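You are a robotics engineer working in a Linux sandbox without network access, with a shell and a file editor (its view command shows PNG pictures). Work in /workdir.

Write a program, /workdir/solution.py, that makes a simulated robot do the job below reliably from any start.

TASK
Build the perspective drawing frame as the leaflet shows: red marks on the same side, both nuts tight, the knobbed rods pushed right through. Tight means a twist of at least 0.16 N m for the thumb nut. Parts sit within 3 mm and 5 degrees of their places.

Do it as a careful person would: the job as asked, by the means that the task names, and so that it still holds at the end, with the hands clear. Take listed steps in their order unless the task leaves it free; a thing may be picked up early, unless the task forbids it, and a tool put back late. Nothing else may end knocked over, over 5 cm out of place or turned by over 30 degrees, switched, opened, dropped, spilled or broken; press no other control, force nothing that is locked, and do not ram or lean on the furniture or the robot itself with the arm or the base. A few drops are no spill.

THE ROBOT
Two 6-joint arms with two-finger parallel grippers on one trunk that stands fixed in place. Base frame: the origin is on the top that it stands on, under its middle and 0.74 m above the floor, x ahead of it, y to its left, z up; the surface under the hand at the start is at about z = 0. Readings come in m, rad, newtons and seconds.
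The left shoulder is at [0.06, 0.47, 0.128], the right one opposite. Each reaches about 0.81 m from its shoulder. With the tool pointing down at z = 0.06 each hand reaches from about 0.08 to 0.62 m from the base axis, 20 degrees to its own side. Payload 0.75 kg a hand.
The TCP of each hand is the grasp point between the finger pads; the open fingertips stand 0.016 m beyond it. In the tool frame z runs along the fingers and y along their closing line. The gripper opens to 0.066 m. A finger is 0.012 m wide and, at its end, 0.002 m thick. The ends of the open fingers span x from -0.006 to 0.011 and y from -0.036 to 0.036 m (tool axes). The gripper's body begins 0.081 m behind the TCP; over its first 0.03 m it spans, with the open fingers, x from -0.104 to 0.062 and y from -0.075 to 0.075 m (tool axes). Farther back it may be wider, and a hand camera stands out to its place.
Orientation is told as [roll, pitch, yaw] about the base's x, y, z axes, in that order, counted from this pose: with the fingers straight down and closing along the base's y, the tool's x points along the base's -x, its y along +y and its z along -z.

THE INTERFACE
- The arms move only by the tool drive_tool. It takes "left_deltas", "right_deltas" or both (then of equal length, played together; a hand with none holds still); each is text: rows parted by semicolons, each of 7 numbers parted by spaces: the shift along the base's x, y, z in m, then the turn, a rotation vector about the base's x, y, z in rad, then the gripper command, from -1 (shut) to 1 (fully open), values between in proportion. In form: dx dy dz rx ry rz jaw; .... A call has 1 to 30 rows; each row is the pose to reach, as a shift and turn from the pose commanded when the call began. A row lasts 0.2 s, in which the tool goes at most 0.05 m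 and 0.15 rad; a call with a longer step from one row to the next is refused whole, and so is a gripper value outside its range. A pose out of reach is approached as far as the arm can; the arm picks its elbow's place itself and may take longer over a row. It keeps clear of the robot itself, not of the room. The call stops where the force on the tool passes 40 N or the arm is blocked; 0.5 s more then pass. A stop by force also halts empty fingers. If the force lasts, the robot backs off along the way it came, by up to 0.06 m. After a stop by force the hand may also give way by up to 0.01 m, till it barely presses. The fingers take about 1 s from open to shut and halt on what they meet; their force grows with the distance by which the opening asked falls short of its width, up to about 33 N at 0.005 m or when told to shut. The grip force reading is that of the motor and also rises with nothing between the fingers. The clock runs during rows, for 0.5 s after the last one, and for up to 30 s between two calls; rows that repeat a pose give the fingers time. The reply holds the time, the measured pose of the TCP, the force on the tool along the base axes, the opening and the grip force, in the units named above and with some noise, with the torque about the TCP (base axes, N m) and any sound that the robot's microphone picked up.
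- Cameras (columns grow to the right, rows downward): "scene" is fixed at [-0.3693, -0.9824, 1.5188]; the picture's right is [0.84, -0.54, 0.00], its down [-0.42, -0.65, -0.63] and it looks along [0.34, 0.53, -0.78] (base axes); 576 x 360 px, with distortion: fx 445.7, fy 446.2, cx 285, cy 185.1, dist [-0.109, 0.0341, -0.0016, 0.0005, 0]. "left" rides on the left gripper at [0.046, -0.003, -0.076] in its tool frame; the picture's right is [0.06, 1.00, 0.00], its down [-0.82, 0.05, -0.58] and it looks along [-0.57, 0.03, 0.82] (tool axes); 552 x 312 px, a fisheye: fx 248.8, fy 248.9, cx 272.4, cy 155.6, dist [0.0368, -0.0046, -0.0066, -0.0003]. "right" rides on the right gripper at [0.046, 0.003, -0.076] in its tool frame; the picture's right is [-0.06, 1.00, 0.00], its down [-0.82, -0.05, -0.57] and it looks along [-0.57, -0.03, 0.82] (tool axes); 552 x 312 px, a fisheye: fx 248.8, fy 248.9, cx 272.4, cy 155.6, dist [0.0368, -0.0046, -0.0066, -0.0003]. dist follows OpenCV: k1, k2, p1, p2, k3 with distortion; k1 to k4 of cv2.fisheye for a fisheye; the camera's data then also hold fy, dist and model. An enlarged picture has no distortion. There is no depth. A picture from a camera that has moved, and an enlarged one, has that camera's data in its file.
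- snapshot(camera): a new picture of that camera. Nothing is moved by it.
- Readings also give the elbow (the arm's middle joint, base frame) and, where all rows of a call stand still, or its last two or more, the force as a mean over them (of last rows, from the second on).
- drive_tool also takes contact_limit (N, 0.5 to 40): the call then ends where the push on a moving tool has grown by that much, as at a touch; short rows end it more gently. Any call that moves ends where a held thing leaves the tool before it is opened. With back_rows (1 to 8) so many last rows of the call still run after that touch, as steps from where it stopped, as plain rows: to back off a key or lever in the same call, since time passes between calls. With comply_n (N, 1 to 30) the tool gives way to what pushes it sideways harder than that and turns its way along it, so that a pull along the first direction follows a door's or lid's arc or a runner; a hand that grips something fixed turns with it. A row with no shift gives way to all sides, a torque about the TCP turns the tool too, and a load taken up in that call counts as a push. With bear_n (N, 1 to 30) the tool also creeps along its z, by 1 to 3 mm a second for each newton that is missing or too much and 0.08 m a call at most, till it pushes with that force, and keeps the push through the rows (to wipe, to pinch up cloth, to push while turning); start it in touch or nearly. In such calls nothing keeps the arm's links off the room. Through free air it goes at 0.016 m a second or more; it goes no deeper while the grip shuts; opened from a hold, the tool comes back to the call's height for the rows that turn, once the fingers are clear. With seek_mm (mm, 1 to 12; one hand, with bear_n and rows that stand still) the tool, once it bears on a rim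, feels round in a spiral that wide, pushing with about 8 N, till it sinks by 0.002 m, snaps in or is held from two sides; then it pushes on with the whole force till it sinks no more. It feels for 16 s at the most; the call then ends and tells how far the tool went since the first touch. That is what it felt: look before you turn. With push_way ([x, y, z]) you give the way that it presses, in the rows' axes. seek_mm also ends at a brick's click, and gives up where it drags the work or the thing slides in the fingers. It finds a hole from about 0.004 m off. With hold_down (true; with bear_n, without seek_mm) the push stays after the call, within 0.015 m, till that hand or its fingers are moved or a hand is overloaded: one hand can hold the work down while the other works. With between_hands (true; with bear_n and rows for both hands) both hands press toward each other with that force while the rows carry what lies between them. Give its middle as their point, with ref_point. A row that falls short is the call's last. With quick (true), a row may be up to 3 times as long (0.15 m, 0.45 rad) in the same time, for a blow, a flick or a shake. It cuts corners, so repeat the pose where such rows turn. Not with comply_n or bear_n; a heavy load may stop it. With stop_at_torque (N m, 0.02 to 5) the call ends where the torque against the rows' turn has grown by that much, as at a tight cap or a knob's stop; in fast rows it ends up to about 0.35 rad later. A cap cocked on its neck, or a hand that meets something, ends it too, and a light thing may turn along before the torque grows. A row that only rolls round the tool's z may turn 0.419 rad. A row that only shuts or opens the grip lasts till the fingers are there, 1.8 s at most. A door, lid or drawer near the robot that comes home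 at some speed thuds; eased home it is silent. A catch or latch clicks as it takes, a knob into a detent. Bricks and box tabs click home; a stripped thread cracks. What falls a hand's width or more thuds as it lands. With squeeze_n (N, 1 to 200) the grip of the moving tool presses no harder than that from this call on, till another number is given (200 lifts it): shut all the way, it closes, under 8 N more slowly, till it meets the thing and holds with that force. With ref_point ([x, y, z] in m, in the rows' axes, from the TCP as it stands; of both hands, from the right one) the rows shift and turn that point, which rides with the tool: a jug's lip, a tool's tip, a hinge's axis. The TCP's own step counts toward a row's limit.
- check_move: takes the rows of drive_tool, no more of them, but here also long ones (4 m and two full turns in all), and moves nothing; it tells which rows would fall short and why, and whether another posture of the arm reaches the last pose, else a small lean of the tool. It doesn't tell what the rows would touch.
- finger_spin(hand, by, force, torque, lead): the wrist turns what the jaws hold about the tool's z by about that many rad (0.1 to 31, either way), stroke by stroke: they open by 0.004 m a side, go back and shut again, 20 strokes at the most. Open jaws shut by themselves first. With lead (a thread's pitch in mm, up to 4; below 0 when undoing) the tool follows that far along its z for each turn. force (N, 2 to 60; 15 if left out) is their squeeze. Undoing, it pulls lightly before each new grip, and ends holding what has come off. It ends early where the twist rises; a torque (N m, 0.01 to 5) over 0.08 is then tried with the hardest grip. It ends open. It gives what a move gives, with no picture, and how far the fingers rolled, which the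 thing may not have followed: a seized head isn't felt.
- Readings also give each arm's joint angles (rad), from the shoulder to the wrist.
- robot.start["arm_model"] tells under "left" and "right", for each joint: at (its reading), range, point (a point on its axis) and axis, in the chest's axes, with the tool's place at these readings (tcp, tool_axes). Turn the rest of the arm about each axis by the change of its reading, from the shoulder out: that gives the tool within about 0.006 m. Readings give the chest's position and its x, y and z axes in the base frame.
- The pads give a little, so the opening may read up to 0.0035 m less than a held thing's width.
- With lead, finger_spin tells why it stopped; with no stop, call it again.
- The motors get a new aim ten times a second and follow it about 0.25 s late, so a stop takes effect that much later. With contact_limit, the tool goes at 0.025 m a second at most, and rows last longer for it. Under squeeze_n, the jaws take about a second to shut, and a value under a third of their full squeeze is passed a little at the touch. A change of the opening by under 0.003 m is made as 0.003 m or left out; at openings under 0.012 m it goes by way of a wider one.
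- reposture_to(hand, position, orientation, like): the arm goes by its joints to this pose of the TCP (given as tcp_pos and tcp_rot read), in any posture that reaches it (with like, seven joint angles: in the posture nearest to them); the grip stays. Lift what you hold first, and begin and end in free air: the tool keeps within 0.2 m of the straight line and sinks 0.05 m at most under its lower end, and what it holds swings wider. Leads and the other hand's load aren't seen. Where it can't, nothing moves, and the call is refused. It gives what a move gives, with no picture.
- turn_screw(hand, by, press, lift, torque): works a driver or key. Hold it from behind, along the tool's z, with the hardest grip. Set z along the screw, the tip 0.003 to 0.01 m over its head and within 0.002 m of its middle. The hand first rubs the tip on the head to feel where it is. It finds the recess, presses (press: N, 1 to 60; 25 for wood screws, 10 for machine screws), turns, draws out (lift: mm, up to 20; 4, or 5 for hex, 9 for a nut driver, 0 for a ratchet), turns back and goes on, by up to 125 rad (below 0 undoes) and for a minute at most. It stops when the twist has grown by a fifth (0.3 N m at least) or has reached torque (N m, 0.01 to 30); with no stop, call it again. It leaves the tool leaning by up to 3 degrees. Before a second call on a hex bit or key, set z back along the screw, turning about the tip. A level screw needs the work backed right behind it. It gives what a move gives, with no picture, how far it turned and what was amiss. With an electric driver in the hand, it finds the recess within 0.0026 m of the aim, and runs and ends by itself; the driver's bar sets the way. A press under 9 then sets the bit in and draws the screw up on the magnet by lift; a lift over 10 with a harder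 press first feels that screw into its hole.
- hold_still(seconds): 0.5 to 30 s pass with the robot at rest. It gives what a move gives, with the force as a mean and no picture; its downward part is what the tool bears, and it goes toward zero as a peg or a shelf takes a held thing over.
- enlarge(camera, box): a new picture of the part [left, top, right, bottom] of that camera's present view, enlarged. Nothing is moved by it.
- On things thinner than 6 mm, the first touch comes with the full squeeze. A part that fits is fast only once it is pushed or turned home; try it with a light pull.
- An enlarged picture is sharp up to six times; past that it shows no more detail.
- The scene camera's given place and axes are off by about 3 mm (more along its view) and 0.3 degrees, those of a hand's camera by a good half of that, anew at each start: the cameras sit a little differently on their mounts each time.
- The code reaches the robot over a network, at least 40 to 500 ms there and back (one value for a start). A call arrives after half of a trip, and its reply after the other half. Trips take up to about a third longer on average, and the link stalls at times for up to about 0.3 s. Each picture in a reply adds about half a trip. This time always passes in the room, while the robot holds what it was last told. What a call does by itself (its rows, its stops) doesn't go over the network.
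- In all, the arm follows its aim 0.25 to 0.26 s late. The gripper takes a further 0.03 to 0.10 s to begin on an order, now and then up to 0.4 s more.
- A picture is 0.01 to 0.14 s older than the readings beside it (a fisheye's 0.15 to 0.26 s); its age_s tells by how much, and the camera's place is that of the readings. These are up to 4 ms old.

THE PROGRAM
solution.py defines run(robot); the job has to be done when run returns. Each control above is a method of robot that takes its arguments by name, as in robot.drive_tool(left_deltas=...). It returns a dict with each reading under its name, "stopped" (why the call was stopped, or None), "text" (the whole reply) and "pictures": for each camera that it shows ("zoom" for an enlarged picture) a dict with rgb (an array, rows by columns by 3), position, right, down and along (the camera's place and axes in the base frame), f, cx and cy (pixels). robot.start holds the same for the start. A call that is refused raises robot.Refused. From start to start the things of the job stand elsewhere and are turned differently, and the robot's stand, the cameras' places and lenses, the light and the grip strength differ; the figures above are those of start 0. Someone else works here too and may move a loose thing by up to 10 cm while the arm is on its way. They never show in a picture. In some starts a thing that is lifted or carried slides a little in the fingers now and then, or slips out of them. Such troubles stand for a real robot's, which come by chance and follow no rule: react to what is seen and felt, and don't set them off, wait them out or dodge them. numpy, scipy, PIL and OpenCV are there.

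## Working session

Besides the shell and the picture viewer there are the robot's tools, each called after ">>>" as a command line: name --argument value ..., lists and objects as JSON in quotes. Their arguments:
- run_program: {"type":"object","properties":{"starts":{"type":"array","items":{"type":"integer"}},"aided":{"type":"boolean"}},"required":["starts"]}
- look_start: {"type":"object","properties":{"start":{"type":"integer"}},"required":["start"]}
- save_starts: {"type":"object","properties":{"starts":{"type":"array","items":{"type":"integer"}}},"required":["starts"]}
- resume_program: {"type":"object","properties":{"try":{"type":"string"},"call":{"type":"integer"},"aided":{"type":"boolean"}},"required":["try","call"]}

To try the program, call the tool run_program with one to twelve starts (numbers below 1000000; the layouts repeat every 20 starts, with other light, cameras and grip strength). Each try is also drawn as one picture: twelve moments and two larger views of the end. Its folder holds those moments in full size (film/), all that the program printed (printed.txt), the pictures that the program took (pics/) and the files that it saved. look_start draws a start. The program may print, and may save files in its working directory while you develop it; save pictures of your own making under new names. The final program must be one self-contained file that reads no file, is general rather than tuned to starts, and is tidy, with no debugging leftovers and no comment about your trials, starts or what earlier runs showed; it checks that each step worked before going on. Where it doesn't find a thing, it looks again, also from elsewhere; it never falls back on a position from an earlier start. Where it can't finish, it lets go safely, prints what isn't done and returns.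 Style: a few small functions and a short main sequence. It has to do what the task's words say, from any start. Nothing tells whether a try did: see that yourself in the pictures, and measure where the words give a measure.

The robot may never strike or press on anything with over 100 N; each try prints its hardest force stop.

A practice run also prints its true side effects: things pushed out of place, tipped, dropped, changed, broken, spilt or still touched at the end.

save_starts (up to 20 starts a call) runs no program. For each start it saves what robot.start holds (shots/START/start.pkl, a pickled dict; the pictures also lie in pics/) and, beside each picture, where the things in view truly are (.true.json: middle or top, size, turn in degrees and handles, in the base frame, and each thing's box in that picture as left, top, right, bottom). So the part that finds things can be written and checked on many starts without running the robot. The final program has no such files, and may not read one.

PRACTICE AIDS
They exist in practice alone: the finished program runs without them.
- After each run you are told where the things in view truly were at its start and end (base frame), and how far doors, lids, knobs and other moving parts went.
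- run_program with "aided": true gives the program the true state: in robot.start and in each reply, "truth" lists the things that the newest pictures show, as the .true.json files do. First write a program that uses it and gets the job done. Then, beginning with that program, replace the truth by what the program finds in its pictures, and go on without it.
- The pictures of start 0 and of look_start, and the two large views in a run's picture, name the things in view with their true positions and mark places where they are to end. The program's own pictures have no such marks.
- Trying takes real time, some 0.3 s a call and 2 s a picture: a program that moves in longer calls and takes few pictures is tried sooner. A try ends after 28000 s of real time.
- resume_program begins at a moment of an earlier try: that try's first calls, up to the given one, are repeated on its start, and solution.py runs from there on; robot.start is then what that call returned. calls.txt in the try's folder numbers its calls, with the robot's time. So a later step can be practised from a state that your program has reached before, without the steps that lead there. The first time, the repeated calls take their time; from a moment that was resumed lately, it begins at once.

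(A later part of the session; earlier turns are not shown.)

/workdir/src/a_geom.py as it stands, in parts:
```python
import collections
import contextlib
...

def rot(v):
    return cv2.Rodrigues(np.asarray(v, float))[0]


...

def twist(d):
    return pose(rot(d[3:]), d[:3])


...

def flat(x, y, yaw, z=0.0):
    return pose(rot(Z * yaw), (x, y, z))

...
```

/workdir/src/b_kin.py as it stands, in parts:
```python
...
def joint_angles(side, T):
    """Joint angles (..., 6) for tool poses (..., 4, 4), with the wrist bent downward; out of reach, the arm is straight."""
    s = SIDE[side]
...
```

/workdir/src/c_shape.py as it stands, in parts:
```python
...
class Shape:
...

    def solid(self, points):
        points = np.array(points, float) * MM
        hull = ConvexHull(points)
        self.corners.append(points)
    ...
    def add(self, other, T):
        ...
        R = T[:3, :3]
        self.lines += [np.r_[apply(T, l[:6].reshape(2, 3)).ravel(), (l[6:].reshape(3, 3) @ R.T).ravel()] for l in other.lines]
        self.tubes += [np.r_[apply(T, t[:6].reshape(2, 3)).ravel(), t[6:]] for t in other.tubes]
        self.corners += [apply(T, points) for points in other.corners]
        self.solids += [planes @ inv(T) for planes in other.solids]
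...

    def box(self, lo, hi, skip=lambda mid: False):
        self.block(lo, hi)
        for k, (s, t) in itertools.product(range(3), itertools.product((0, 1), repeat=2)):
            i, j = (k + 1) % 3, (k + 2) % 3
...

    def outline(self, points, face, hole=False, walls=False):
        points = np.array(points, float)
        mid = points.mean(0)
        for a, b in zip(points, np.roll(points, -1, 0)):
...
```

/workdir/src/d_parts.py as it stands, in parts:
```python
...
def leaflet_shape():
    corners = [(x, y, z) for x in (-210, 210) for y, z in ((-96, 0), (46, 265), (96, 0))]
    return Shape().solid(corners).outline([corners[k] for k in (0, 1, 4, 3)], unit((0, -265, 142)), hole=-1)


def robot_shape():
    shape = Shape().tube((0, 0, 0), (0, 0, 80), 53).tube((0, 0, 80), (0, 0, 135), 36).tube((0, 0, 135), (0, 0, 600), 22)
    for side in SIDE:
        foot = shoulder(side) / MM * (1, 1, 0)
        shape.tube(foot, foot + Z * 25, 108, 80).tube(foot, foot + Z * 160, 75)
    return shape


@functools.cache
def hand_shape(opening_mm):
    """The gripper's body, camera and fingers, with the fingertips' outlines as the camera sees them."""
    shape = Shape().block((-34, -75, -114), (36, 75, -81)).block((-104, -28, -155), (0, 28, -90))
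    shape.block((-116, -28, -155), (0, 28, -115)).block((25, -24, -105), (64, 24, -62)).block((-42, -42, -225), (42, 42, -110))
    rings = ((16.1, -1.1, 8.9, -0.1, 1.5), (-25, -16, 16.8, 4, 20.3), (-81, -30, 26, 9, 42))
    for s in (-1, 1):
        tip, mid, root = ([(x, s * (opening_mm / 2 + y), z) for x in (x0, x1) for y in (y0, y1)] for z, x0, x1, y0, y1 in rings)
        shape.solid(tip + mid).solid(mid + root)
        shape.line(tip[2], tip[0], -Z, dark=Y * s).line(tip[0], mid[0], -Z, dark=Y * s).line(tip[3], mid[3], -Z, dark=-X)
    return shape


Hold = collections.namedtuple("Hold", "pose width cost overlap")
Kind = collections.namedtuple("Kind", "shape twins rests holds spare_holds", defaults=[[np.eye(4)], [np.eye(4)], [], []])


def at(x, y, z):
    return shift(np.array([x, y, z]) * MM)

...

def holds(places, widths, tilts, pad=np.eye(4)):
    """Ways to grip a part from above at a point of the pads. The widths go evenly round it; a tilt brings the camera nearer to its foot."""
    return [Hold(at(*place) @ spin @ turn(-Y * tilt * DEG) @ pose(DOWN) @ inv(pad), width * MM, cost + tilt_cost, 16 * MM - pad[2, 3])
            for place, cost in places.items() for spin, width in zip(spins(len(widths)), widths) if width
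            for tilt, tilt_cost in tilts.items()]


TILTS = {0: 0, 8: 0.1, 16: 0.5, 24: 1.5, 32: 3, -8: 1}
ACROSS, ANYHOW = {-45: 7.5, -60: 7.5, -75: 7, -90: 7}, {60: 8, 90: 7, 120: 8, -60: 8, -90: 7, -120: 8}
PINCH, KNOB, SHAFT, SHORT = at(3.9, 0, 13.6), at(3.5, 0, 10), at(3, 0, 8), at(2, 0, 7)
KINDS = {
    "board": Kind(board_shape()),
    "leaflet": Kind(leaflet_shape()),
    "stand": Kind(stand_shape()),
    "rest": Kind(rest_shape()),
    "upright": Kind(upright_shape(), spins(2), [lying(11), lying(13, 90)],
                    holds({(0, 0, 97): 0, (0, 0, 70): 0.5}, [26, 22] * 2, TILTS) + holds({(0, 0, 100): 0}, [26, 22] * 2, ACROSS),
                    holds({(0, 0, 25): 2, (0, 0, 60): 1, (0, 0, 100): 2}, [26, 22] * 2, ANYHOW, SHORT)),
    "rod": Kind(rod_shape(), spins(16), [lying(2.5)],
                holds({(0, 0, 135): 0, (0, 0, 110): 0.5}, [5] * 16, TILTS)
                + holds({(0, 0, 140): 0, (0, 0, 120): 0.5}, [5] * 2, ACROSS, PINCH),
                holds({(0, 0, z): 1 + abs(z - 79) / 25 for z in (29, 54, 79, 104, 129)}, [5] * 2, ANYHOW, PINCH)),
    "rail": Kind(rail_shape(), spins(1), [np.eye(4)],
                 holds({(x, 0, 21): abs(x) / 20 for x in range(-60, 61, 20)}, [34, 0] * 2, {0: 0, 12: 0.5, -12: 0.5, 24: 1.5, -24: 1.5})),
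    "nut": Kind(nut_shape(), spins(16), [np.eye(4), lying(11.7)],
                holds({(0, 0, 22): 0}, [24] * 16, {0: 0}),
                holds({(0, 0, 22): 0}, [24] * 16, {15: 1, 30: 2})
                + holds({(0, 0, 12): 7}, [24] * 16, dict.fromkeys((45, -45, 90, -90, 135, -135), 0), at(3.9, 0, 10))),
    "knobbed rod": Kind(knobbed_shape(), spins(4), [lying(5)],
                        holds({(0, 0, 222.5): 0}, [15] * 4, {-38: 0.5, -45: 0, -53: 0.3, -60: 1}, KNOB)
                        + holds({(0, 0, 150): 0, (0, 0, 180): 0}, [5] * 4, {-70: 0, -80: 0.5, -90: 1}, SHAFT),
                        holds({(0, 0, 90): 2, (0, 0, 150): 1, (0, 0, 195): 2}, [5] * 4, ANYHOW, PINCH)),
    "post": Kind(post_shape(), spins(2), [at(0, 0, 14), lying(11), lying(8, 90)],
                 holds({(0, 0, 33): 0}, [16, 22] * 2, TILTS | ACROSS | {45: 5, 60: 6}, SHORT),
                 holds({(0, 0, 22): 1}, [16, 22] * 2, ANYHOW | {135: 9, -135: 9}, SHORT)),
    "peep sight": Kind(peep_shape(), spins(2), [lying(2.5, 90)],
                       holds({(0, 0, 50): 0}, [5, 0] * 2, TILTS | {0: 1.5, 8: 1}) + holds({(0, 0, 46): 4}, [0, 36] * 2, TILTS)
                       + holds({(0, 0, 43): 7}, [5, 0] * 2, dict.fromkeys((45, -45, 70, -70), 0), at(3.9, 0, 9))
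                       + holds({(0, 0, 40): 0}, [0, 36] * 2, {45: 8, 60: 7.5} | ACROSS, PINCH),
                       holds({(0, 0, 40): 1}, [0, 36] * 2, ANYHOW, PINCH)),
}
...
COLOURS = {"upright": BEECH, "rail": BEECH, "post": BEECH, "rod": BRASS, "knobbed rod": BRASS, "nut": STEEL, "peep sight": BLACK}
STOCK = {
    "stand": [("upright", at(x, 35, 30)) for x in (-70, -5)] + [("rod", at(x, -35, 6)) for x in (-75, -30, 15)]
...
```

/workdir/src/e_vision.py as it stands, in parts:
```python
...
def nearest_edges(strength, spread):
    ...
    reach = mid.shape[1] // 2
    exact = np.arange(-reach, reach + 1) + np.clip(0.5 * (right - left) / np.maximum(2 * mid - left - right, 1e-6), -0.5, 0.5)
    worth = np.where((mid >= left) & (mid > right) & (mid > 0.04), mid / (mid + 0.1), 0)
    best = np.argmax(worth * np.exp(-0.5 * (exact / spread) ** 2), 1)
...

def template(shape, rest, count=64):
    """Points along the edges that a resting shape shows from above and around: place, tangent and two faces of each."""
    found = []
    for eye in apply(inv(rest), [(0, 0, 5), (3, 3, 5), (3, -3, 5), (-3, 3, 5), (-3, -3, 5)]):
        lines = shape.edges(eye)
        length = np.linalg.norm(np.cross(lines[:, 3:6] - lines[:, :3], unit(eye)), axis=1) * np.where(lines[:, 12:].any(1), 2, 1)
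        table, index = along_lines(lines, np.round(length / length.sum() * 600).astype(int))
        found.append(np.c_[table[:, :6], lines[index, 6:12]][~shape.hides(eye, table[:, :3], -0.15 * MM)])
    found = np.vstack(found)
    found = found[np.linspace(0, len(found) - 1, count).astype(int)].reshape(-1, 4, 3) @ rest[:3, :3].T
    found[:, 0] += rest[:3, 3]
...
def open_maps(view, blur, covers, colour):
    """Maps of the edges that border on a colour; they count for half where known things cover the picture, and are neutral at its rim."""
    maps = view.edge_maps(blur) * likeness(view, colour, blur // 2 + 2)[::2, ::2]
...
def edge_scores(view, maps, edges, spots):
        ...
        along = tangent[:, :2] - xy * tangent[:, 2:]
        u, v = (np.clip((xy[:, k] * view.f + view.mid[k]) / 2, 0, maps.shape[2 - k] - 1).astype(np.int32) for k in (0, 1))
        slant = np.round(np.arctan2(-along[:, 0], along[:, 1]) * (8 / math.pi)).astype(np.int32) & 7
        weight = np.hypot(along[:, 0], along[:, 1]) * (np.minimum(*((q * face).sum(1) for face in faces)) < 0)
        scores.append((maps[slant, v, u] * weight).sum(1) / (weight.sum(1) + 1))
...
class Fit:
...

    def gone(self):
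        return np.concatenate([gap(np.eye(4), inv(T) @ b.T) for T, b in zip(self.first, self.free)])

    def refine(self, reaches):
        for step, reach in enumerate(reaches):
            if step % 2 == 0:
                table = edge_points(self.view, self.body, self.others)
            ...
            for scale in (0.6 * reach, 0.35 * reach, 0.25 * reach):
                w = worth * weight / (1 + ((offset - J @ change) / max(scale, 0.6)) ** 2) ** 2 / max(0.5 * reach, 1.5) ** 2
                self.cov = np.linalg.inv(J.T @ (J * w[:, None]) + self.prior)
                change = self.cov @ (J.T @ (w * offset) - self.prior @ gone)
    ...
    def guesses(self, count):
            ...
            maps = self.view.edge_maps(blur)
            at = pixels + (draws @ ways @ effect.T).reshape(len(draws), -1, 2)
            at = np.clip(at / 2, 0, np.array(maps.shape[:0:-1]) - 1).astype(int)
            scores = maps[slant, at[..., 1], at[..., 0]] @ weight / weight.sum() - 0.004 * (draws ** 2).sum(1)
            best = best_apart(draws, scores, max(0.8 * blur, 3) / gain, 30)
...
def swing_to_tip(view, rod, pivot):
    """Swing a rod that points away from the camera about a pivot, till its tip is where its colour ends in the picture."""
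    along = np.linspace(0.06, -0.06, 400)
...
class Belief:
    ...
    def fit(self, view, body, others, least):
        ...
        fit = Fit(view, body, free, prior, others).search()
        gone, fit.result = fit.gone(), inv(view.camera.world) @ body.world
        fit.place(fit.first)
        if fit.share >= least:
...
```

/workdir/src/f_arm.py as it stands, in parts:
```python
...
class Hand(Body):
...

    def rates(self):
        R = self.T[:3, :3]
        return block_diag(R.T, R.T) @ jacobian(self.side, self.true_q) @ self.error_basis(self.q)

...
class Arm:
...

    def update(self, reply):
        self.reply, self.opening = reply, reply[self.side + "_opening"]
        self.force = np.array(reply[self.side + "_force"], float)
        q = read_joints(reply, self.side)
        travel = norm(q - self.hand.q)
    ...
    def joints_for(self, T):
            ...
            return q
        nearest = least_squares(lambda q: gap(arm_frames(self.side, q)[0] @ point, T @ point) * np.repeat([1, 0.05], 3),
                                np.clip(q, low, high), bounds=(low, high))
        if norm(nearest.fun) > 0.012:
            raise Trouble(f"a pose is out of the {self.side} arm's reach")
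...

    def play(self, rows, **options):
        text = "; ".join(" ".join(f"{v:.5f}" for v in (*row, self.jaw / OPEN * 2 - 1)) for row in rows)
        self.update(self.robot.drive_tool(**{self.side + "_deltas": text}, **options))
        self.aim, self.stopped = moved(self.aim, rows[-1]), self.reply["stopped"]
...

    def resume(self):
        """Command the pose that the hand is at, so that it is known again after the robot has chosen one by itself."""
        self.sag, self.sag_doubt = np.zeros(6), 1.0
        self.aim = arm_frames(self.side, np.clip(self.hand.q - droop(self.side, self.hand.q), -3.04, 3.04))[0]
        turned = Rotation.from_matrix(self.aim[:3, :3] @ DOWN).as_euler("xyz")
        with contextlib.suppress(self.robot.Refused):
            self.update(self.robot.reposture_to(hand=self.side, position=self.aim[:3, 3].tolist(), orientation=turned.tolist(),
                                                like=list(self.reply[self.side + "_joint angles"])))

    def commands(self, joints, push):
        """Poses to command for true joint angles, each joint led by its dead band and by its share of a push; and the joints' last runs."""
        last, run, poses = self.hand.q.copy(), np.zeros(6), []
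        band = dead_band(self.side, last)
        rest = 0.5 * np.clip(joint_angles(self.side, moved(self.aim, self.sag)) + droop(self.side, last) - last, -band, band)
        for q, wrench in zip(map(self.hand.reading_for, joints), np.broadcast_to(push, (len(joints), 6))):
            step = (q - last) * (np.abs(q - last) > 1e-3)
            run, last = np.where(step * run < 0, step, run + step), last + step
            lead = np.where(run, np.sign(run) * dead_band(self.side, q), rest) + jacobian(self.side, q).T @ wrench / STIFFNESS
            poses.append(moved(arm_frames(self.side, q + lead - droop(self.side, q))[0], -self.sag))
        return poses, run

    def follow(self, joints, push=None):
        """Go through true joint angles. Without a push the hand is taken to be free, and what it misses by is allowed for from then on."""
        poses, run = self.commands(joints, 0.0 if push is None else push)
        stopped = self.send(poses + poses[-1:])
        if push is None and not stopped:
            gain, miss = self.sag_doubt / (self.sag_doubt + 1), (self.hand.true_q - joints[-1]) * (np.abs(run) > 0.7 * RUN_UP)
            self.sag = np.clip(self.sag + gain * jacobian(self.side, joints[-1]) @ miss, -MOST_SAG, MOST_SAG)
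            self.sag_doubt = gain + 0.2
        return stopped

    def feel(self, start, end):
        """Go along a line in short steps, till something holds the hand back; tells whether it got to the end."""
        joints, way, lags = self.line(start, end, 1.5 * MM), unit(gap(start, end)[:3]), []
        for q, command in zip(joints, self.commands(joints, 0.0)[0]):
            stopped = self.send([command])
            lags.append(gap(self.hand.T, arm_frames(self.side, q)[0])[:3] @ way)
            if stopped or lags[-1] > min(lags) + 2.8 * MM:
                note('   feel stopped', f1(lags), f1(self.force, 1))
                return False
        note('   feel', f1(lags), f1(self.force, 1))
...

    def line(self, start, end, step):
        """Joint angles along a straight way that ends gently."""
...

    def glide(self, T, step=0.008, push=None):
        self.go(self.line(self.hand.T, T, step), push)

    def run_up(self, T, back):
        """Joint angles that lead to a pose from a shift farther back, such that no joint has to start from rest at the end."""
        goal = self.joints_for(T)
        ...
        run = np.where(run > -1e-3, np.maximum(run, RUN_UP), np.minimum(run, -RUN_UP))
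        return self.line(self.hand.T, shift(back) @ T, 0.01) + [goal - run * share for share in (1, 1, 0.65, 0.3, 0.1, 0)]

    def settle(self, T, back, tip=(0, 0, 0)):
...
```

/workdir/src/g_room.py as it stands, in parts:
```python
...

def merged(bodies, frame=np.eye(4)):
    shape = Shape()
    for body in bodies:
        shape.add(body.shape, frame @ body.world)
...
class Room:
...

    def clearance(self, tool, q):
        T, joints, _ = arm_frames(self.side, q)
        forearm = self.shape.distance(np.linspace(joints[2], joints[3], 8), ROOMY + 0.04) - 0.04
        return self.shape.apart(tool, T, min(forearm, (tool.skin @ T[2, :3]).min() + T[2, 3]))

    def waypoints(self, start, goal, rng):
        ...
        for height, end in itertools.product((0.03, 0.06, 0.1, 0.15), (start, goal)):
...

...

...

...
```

```bash
cd /workdir; cat > /tmp/t1.py <<'E'
exec(open('/workdir/dev/e.py').read())
sub('a_geom','import collections','''"""Builds the perspective drawing frame with two arms and their hand cameras.

The things on the table are found by fitting the edges of their known shapes to enlarged pictures. The same fits keep
correcting what the arms' readings are off by. The board is pushed to where both hands reach it; then each part is
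fetched, brought to its seat in the leaflet's order, pressed home and looked at. A step that fails is made anew after a
fresh look at the table.
"""

import collections''')
sub('a_geom','''def rot(v):
''','''def rot(v):
    """The matrix of a rotation vector."""
''')
sub('a_geom','''def twist(d):
''','''def twist(d):
    """The pose of a shift and a rotation vector."""
''')
sub('a_geom','''def flat(x, y, yaw, z=0.0):
    return pose(rot(Z * yaw), (x, y, z))''','''def flat(x, y, yaw):
    return pose(rot(Z * yaw), (x, y, 0))''')
sub('b_kin','''"""Joint angles (..., 6) for tool poses (..., 4, 4), with the wrist bent downward; out of reach, the arm is straight."""''','''"""Joint angles (..., 6) for tool poses (..., 4, 4), with the wrist bent down; out of reach, a straight arm."""''')
sub('c_shape','''        self.lines += [np.r_[apply(T, l[:6].reshape(2, 3)).ravel(), (l[6:].reshape(3, 3) @ R.T).ravel()] for l in other.lines]
        self.tubes += [np.r_[apply(T, t[:6].reshape(2, 3)).ravel(), t[6:]] for t in other.tubes]
''','''        self.lines += [np.r_[apply(T, line[:6].reshape(2, 3)).ravel(), (line[6:].reshape(3, 3) @ R.T).ravel()]
                       for line in other.lines]
        self.tubes += [np.r_[apply(T, tube[:6].reshape(2, 3)).ravel(), tube[6:]] for tube in other.tubes]
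''')
sub('c_shape','''    def solid(self, points):
''','''    def solid(self, points):
        """The hull of the points, without edges to look for."""
''')
sub('c_shape','''    def box(self, lo, hi, skip=lambda mid: False):
''','''    def box(self, lo, hi, skip=lambda mid: False):
        """A block with its edges, but for those whose middles are to be skipped."""
''')
sub('c_shape','''    def outline(self, points, face, hole=False, walls=False):
''','''    def outline(self, points, face, hole=False, walls=False):
        """A closed line on a face: a mark, the rim of a dark hole, or the rim of a body with walls behind it."""
''')
sub('c_shape','''    def rates(self):
''','''    def rates(self):
        """How its pose changes, in its own axes, with each of its unknowns."""
''')
# parts
sub('d_parts','''    return Shape().solid(corners).outline([corners[k] for k in (0, 1, 4, 3)], unit((0, -265, 142)), hole=-1)''','''    return Shape().solid(corners).outline([corners[k] for k in (0, 1, 4, 3)], unit((0, -265, 142)), hole=-1)''')
between('d_parts','def robot_shape','Hold = coll','''def robot_shape():
    shape = Shape().tube((0, 0, 0), (0, 0, 80), 53).tube((0, 0, 80), (0, 0, 135), 36).tube((0, 0, 135), (0, 0, 600), 22)
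    for side in SIDE:
        foot = shoulder(side) / MM * (1, 1, 0)
        shape.tube(foot, foot + Z * 25, 108, 80).tube(foot, foot + Z * 160, 75)
    return shape


@functools.cache
def hand_shape(opening_mm):
    """The gripper's body, camera and fingers, with the fingertips' outlines as the camera sees them."""
    shape = Shape().block((-34, -75, -114), (36, 75, -81)).block((-104, -28, -155), (0, 28, -90))
    shape.block((-116, -28, -155), (0, 28, -115)).block((25, -24, -105), (64, 24, -62))
    shape.block((-42, -42, -225), (42, 42, -110))
    rings = ((16.1, -1.1, 8.9, -0.1, 1.5), (-25, -16, 16.8, 4, 20.3), (-81, -30, 26, 9, 42))
    for s in (-1, 1):
        tip, mid, root = ([(x, s * (opening_mm / 2 + y), z) for x in (x0, x1) for y in (y0, y1)]
                          for z, x0, x1, y0, y1 in rings)
        shape.solid(tip + mid).solid(mid + root)
        shape.line(tip[2], tip[0], -Z, dark=Y * s).line(tip[0], mid[0], -Z, dark=Y * s)
        shape.line(tip[3], mid[3], -Z, dark=-X)
    return shape


# A hold is the hand's pose in a part's axes. A kind of thing has twins (turns under which it looks the same), poses in
# which it rests on a flat top, holds for building it in, and spare holds for laying it down another way.
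''')
between('d_parts','def holds(','STOCK = {','''def holds(places, widths, tilts, pad=np.eye(4)):
    """Ways to grip a part from above with a point of the pads.

    Places and tilts come with their costs. The widths go evenly round the part; a tilt brings the camera nearer to
    its foot.
    """
    return [Hold(at(*place) @ spin @ turn(-Y * tilt * DEG) @ pose(DOWN) @ inv(pad), width * MM, cost + tilt_cost,
                 16 * MM - pad[2, 3])
            for place, cost in places.items() for spin, width in zip(spins(len(widths)), widths) if width
            for tilt, tilt_cost in tilts.items()]


TILTS = {0: 0, 8: 0.1, 16: 0.5, 24: 1.5, 32: 3, -8: 1}
ACROSS = {-45: 7.5, -60: 7.5, -75: 7, -90: 7}
ANYHOW = {60: 8, 90: 7, 120: 8, -60: 8, -90: 7, -120: 8}
PINCH, KNOB, SHAFT, SHORT = at(3.9, 0, 13.6), at(3.5, 0, 10), at(3, 0, 8), at(2, 0, 7)
KINDS = {
    "board": Kind(board_shape()),
    "leaflet": Kind(leaflet_shape()),
    "stand": Kind(stand_shape()),
    "rest": Kind(rest_shape()),
    "upright": Kind(
        upright_shape(), spins(2), [lying(11), lying(13, 90)],
        holds({(0, 0, 97): 0, (0, 0, 70): 0.5}, [26, 22] * 2, TILTS) + holds({(0, 0, 100): 0}, [26, 22] * 2, ACROSS),
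        holds({(0, 0, 25): 2, (0, 0, 60): 1, (0, 0, 100): 2}, [26, 22] * 2, ANYHOW, SHORT)),
    "rod": Kind(
        rod_shape(), spins(16), [lying(2.5)],
        holds({(0, 0, 135): 0, (0, 0, 110): 0.5}, [5] * 16, TILTS)
        + holds({(0, 0, 140): 0, (0, 0, 120): 0.5}, [5] * 2, ACROSS, PINCH),
        holds({(0, 0, z): 1 + abs(z - 79) / 25 for z in (29, 54, 79, 104, 129)}, [5] * 2, ANYHOW, PINCH)),
    "rail": Kind(
        rail_shape(), spins(1), [np.eye(4)],
        holds({(x, 0, 21): abs(x) / 20 for x in range(-60, 61, 20)}, [34, 0] * 2,
              {0: 0, 12: 0.5, -12: 0.5, 24: 1.5, -24: 1.5})),
    "nut": Kind(
        nut_shape(), spins(16), [np.eye(4), lying(11.7)],
        holds({(0, 0, 22): 0}, [24] * 16, {0: 0}),
        holds({(0, 0, 22): 0}, [24] * 16, {15: 1, 30: 2})
        + holds({(0, 0, 12): 7}, [24] * 16, dict.fromkeys((45, -45, 90, -90, 135, -135), 0), at(3.9, 0, 10))),
    "knobbed rod": Kind(
        knobbed_shape(), spins(4), [lying(5)],
        holds({(0, 0, 222.5): 0}, [15] * 4, {-38: 0.5, -45: 0, -53: 0.3, -60: 1}, KNOB)
        + holds({(0, 0, 150): 0, (0, 0, 180): 0}, [5] * 4, {-70: 0, -80: 0.5, -90: 1}, SHAFT),
        holds({(0, 0, 90): 2, (0, 0, 150): 1, (0, 0, 195): 2}, [5] * 4, ANYHOW, PINCH)),
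    "post": Kind(
        post_shape(), spins(2), [at(0, 0, 14), lying(11), lying(8, 90)],
        holds({(0, 0, 33): 0}, [16, 22] * 2, TILTS | ACROSS | {45: 5, 60: 6}, SHORT),
        holds({(0, 0, 22): 1}, [16, 22] * 2, ANYHOW | {135: 9, -135: 9}, SHORT)),
    "peep sight": Kind(
        peep_shape(), spins(2), [lying(2.5, 90)],
        holds({(0, 0, 50): 0}, [5, 0] * 2, TILTS | {0: 1.5, 8: 1}) + holds({(0, 0, 46): 4}, [0, 36] * 2, TILTS)
        + holds({(0, 0, 43): 7}, [5, 0] * 2, dict.fromkeys((45, -45, 70, -70), 0), at(3.9, 0, 9))
        + holds({(0, 0, 40): 0}, [0, 36] * 2, {45: 8, 60: 7.5} | ACROSS, PINCH),
        holds({(0, 0, 40): 1}, [0, 36] * 2, ANYHOW, PINCH)),
}

# Further poses in which a part may come to rest after a fall, and the parts' colours as tones() gives them.
LANDINGS = {
    "upright": [at(0, 0, 24)],
    "rod": [at(0, 0, 6)],
    "peep sight": [at(0, 0, 14), at(0, 0, 5.7) @ turn(Y * 72 * DEG), at(0, 0, 5) @ turn(Y * 52 * DEG)],
    "nut": [at(0, 0, 17) @ pose(DOWN), at(0, 0, 5.6) @ turn(Y * 55 * DEG)],
}
BEECH, BRASS, STEEL, BLACK = (4.85, 0.57, 0.47), (4.8, 0.5, 0.7), (5.1, 0.05, 0.03), (3.85, 0.05, 0.03)
COLOURS = {"upright": BEECH, "rail": BEECH, "post": BEECH, "rod": BRASS, "knobbed rod": BRASS, "nut": STEEL,
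           "peep sight": BLACK}

# Where the stand and the rest hold their parts, in their own axes.
''')
# vision
sub('e_vision','''    exact = np.arange(-reach, reach + 1) + np.clip(0.5 * (right - left) / np.maximum(2 * mid - left - right, 1e-6), -0.5, 0.5)
''','''    exact = np.clip(0.5 * (right - left) / np.maximum(2 * mid - left - right, 1e-6), -0.5, 0.5)
    exact = exact + np.arange(-reach, reach + 1)
''')
between('e_vision','def template(','    found = np.vstack(found)','''def template(shape, rest, count=64):
    """Points along the edges that a resting shape shows from above and around: place, tangent and faces of each."""
    found = []
    for eye in apply(inv(rest), [(0, 0, 5), (3, 3, 5), (3, -3, 5), (-3, 3, 5), (-3, -3, 5)]):
        lines = shape.edges(eye)
        length = np.linalg.norm(np.cross(lines[:, 3:6] - lines[:, :3], unit(eye)), axis=1)
        length *= np.where(lines[:, 12:].any(1), 2, 1)
        table, index = along_lines(lines, np.round(length / length.sum() * 600).astype(int))
        found.append(np.c_[table[:, :6], lines[index, 6:12]][~shape.hides(eye, table[:, :3], -0.15 * MM)])
''')
sub('e_vision','''"""Maps of the edges that border on a colour; they count for half where known things cover the picture, and are neutral at its rim."""''','''"""Maps of the edges that border on a colour: halved where known things cover the picture, neutral at its rim."""''')
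sub('e_vision','''        u, v = (np.clip((xy[:, k] * view.f + view.mid[k]) / 2, 0, maps.shape[2 - k] - 1).astype(np.int32) for k in (0, 1))
''','''        u, v = (np.clip((xy[:, k] * view.f + view.mid[k]) / 2, 0, maps.shape[2 - k] - 1).astype(np.int32)
                for k in (0, 1))
''')
sub('e_vision','''                w = worth * weight / (1 + ((offset - J @ change) / max(scale, 0.6)) ** 2) ** 2 / max(0.5 * reach, 1.5) ** 2
''','''                miss = (offset - J @ change) / max(scale, 0.6)
                w = worth * weight / (1 + miss ** 2) ** 2 / max(0.5 * reach, 1.5) ** 2
''')
sub('e_vision','''"""Swing a rod that points away from the camera about a pivot, till its tip is where its colour ends in the picture."""''','''"""Swing a rod that points away from the camera about a pivot, till its tip is where its colour ends."""''')
sub('e_vision','''        gone, fit.result = fit.gone(), inv(view.camera.world) @ body.world
''','''        gone = fit.gone()
''')
sub('e_vision','''    def refine(self, reaches):
''','''    def refine(self, reaches):
        """Draw the edges to the picture's, within ever fewer pixels; notes how many are seen, and the share found."""
''')
sub('e_vision','''            at = pixels + (draws @ ways @ effect.T).reshape(len(draws), -1, 2)
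            at = np.clip(at / 2, 0, np.array(maps.shape[:0:-1]) - 1).astype(int)
            scores = maps[slant, at[..., 1], at[..., 0]] @''','''            cell = pixels + (draws @ ways @ effect.T).reshape(len(draws), -1, 2)
            cell = np.clip(cell / 2, 0, np.array(maps.shape[:0:-1]) - 1).astype(int)
            scores = maps[slant, cell[..., 1], cell[..., 0]] @''')
sub('e_vision','''    def gone(self):
''','''    def gone(self):
        """How far each free body has been moved, in its own axes."""
''')
# arm
sub('f_arm','''        nearest = least_squares(lambda q: gap(arm_frames(self.side, q)[0] @ point, T @ point) * np.repeat([1, 0.05], 3),
                                np.clip(q, low, high), bounds=(low, high))
''','''        weights = np.repeat([1, 0.05], 3)
        nearest = least_squares(lambda q: gap(arm_frames(self.side, q)[0] @ point, T @ point) * weights,
                                np.clip(q, low, high), bounds=(low, high))
''')
between('f_arm','    def resume(self)','    def line(self','''    def resume(self):
        """Command the pose that the hand is at, so that the command is known again after the robot has changed it."""
        self.sag, self.sag_doubt = np.zeros(6), 1.0
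        self.aim = arm_frames(self.side, np.clip(self.hand.q - droop(self.side, self.hand.q), -3.04, 3.04))[0]
        position, orientation = self.aim[:3, 3], Rotation.from_matrix(self.aim[:3, :3] @ DOWN).as_euler("xyz")
        with contextlib.suppress(self.robot.Refused):
            self.update(self.robot.reposture_to(
                hand=self.side, position=position.tolist(), orientation=orientation.tolist(),
                like=list(self.reply[self.side + "_joint angles"])))

    def commands(self, joints, push):
        """Poses to command for true joint angles, and how far each joint runs at the end without turning back.

        Each joint is led by its dead band and by its share of the push.
        """
        last, run, poses = self.hand.q.copy(), np.zeros(6), []
        band = dead_band(self.side, last)
        rest = joint_angles(self.side, moved(self.aim, self.sag)) + droop(self.side, last) - last
        rest = 0.5 * np.clip(rest, -band, band)
        for q, wrench in zip(map(self.hand.reading_for, joints), np.broadcast_to(push, (len(joints), 6))):
            step = (q - last) * (np.abs(q - last) > 1e-3)
            run, last = np.where(step * run < 0, step, run + step), last + step
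            lead = np.where(run, np.sign(run) * dead_band(self.side, q), rest)
            lead += jacobian(self.side, q).T @ wrench / STIFFNESS
            poses.append(moved(arm_frames(self.side, q + lead - droop(self.side, q))[0], -self.sag))
        return poses, run

    def follow(self, joints, push=None):
        """Go through true joint angles. With no push the hand is free, and what it misses by is allowed for next."""
        poses, run = self.commands(joints, 0.0 if push is None else push)
        stopped = self.send(poses + poses[-1:])
        if push is None and not stopped:
            gain = self.sag_doubt / (self.sag_doubt + 1)
            miss = (self.hand.true_q - joints[-1]) * (np.abs(run) > 0.7 * RUN_UP)
            self.sag = np.clip(self.sag + gain * jacobian(self.side, joints[-1]) @ miss, -MOST_SAG, MOST_SAG)
            self.sag_doubt = gain + 0.2
        return stopped

    def feel(self, start, end):
        """Go along a line in short steps, till something holds the hand back; tells whether it got to the end."""
        joints, way, lags = self.line(start, end, 1.5 * MM), unit(gap(start, end)[:3]), []
        for q, command in zip(joints, self.commands(joints, 0.0)[0]):
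            stopped = self.send([command])
            lags.append(gap(self.hand.T, arm_frames(self.side, q)[0])[:3] @ way)
            if stopped or lags[-1] > min(lags) + 2.8 * MM:
                return False
        return True

''')
sub('f_arm','''"""Joint angles that lead to a pose from a shift farther back, such that no joint has to start from rest at the end."""''','''"""Joint angles that lead to a pose from a shift farther back, with every joint under way at the end."""''')
sub('f_arm','''        return self.line(self.hand.T, shift(back) @ T, 0.01) + [goal - run * share for share in (1, 1, 0.65, 0.3, 0.1, 0)]
''','''        last_stretch = [goal - run * share for share in (1, 1, 0.65, 0.3, 0.1, 0)]
        return self.line(self.hand.T, shift(back) @ T, 0.01) + last_stretch
''')
sub('f_arm','''    def update(self, reply):
''','''    def update(self, reply):
        """Take in the readings of a reply."""
''')
sub('f_arm','''        self.force = np.array(reply[self.side + "_force"], float)
''','')
sub('f_arm','''    def play(self, rows, **options):
''','''    def play(self, rows, **options):
        """One call of the robot. Returns why it stopped, if it did."""
''')
sub('f_arm','''    def glide(self, T, step=0.008, push=None):
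''','''    def glide(self, T, step=0.008, push=None):
        """Go straight to a pose."""
''')
# room
between('g_room','    def clearance(self',None,'''    def clearance(self, tool, q):
        """How far the tool and the forearm are from things and from the table, up to ROOMY."""
        T, joints, _ = arm_frames(self.side, q)
        forearm = self.shape.distance(np.linspace(joints[2], joints[3], 8), ROOMY + 0.04) - 0.04
        return self.shape.apart(tool, T, min(forearm, (tool.skin @ T[2, :3]).min() + T[2, 3]))

    def waypoints(self, start, goal, rng):
        """Joint angles worth passing: above and behind both ends, then ever farther from the straight way."""
        for height, end in itertools.product((0.03, 0.06, 0.1, 0.15), (start, goal)):
            T = arm_frames(self.side, end)[0]
            yield from joint_angles(self.side, np.array([shift(Z * height) @ T, T @ shift(-Z * height)]))
        for count in range(1000):
            on_the_way = start + (goal - start) * rng.uniform(-0.1, 1.1)
            yield on_the_way + rng.normal(size=6) * WANDER * rng.uniform(0.2, 1 + count / 400)

    def route(self, tool, start, goal, ramp):
        """Joint angles to pass. The farther the hand is from both ends, the farther it keeps off things, by ramp."""
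        ends = [(q, self.clearance(tool, q) - 0.002) for q in (start, goal)]

        def free(q):
            needs = [least + ramp * max(sweep(q, end) - 0.02, 0) for end, least in ends]
            return self.clearance(tool, q) >= min(ROOMY - 0.002, *needs)

        def open_leg(a, b):
            return all(free(q) for q in rng.permutation(np.linspace(a, b, int(sweep(a, b) / 0.008) + 3)[1:-1]))

        def link(paths, q):
            nearest = sorted((path + [q] for path in paths), key=path_length)
            worth_trying = nearest[:3] + nearest[3::len(nearest) // 4 + 1]
            return next((path for path in worth_trying if open_leg(*path[-2:])), None)

        rng, trees, found = np.random.default_rng(0), ([[start]], [[goal]]), []
        if open_leg(start, goal):
            return [start, goal]
        for q in self.waypoints(start, goal, rng):
            if within_limits(q, 0.08) and free(q):
                links = [link(paths, q) for paths in trees]
                for paths, path in zip(trees, links):
                    paths += [path] if path else []
                found += [links[0] + links[1][-2::-1]] if all(links) else []
            if len(found) >= 6:
                break
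        return min(found, key=lambda path: path_length(path) + 0.05 * len(path), default=None)
''')
sub('g_room','''def merged(bodies, frame=np.eye(4)):
''','''def merged(bodies, frame=np.eye(4)):
    """One shape for all the bodies."""
''')
E
python3 /tmp/t1.py; grep -n "\.force\b\|flat(" src/*.py | cut -c1-140
```

```text
src/a_geom.py:84:def flat(x, y, yaw):
src/e_vision.py:233:    return [(score, flat(*spot) @ rest) for score, spot in zip(edge_scores(view, maps, edges, best), best)]
src/h_world.py:243:                level = flat(*T[:2, 3], yaw_of(T @ inv(rest))) @ rest
src/i_carry.py:94:            T = flat(x, y, 0) @ spin @ rest
src/j_board.py:149:    boards = board.T @ inv(flat(*stroke.track[0])) @ board_poses(stroke.track)
src/j_board.py:168:        swept = [Body("board", board.shape, flat(*state)) for stroke in unhindered for state in stroke.track[1:]]
```

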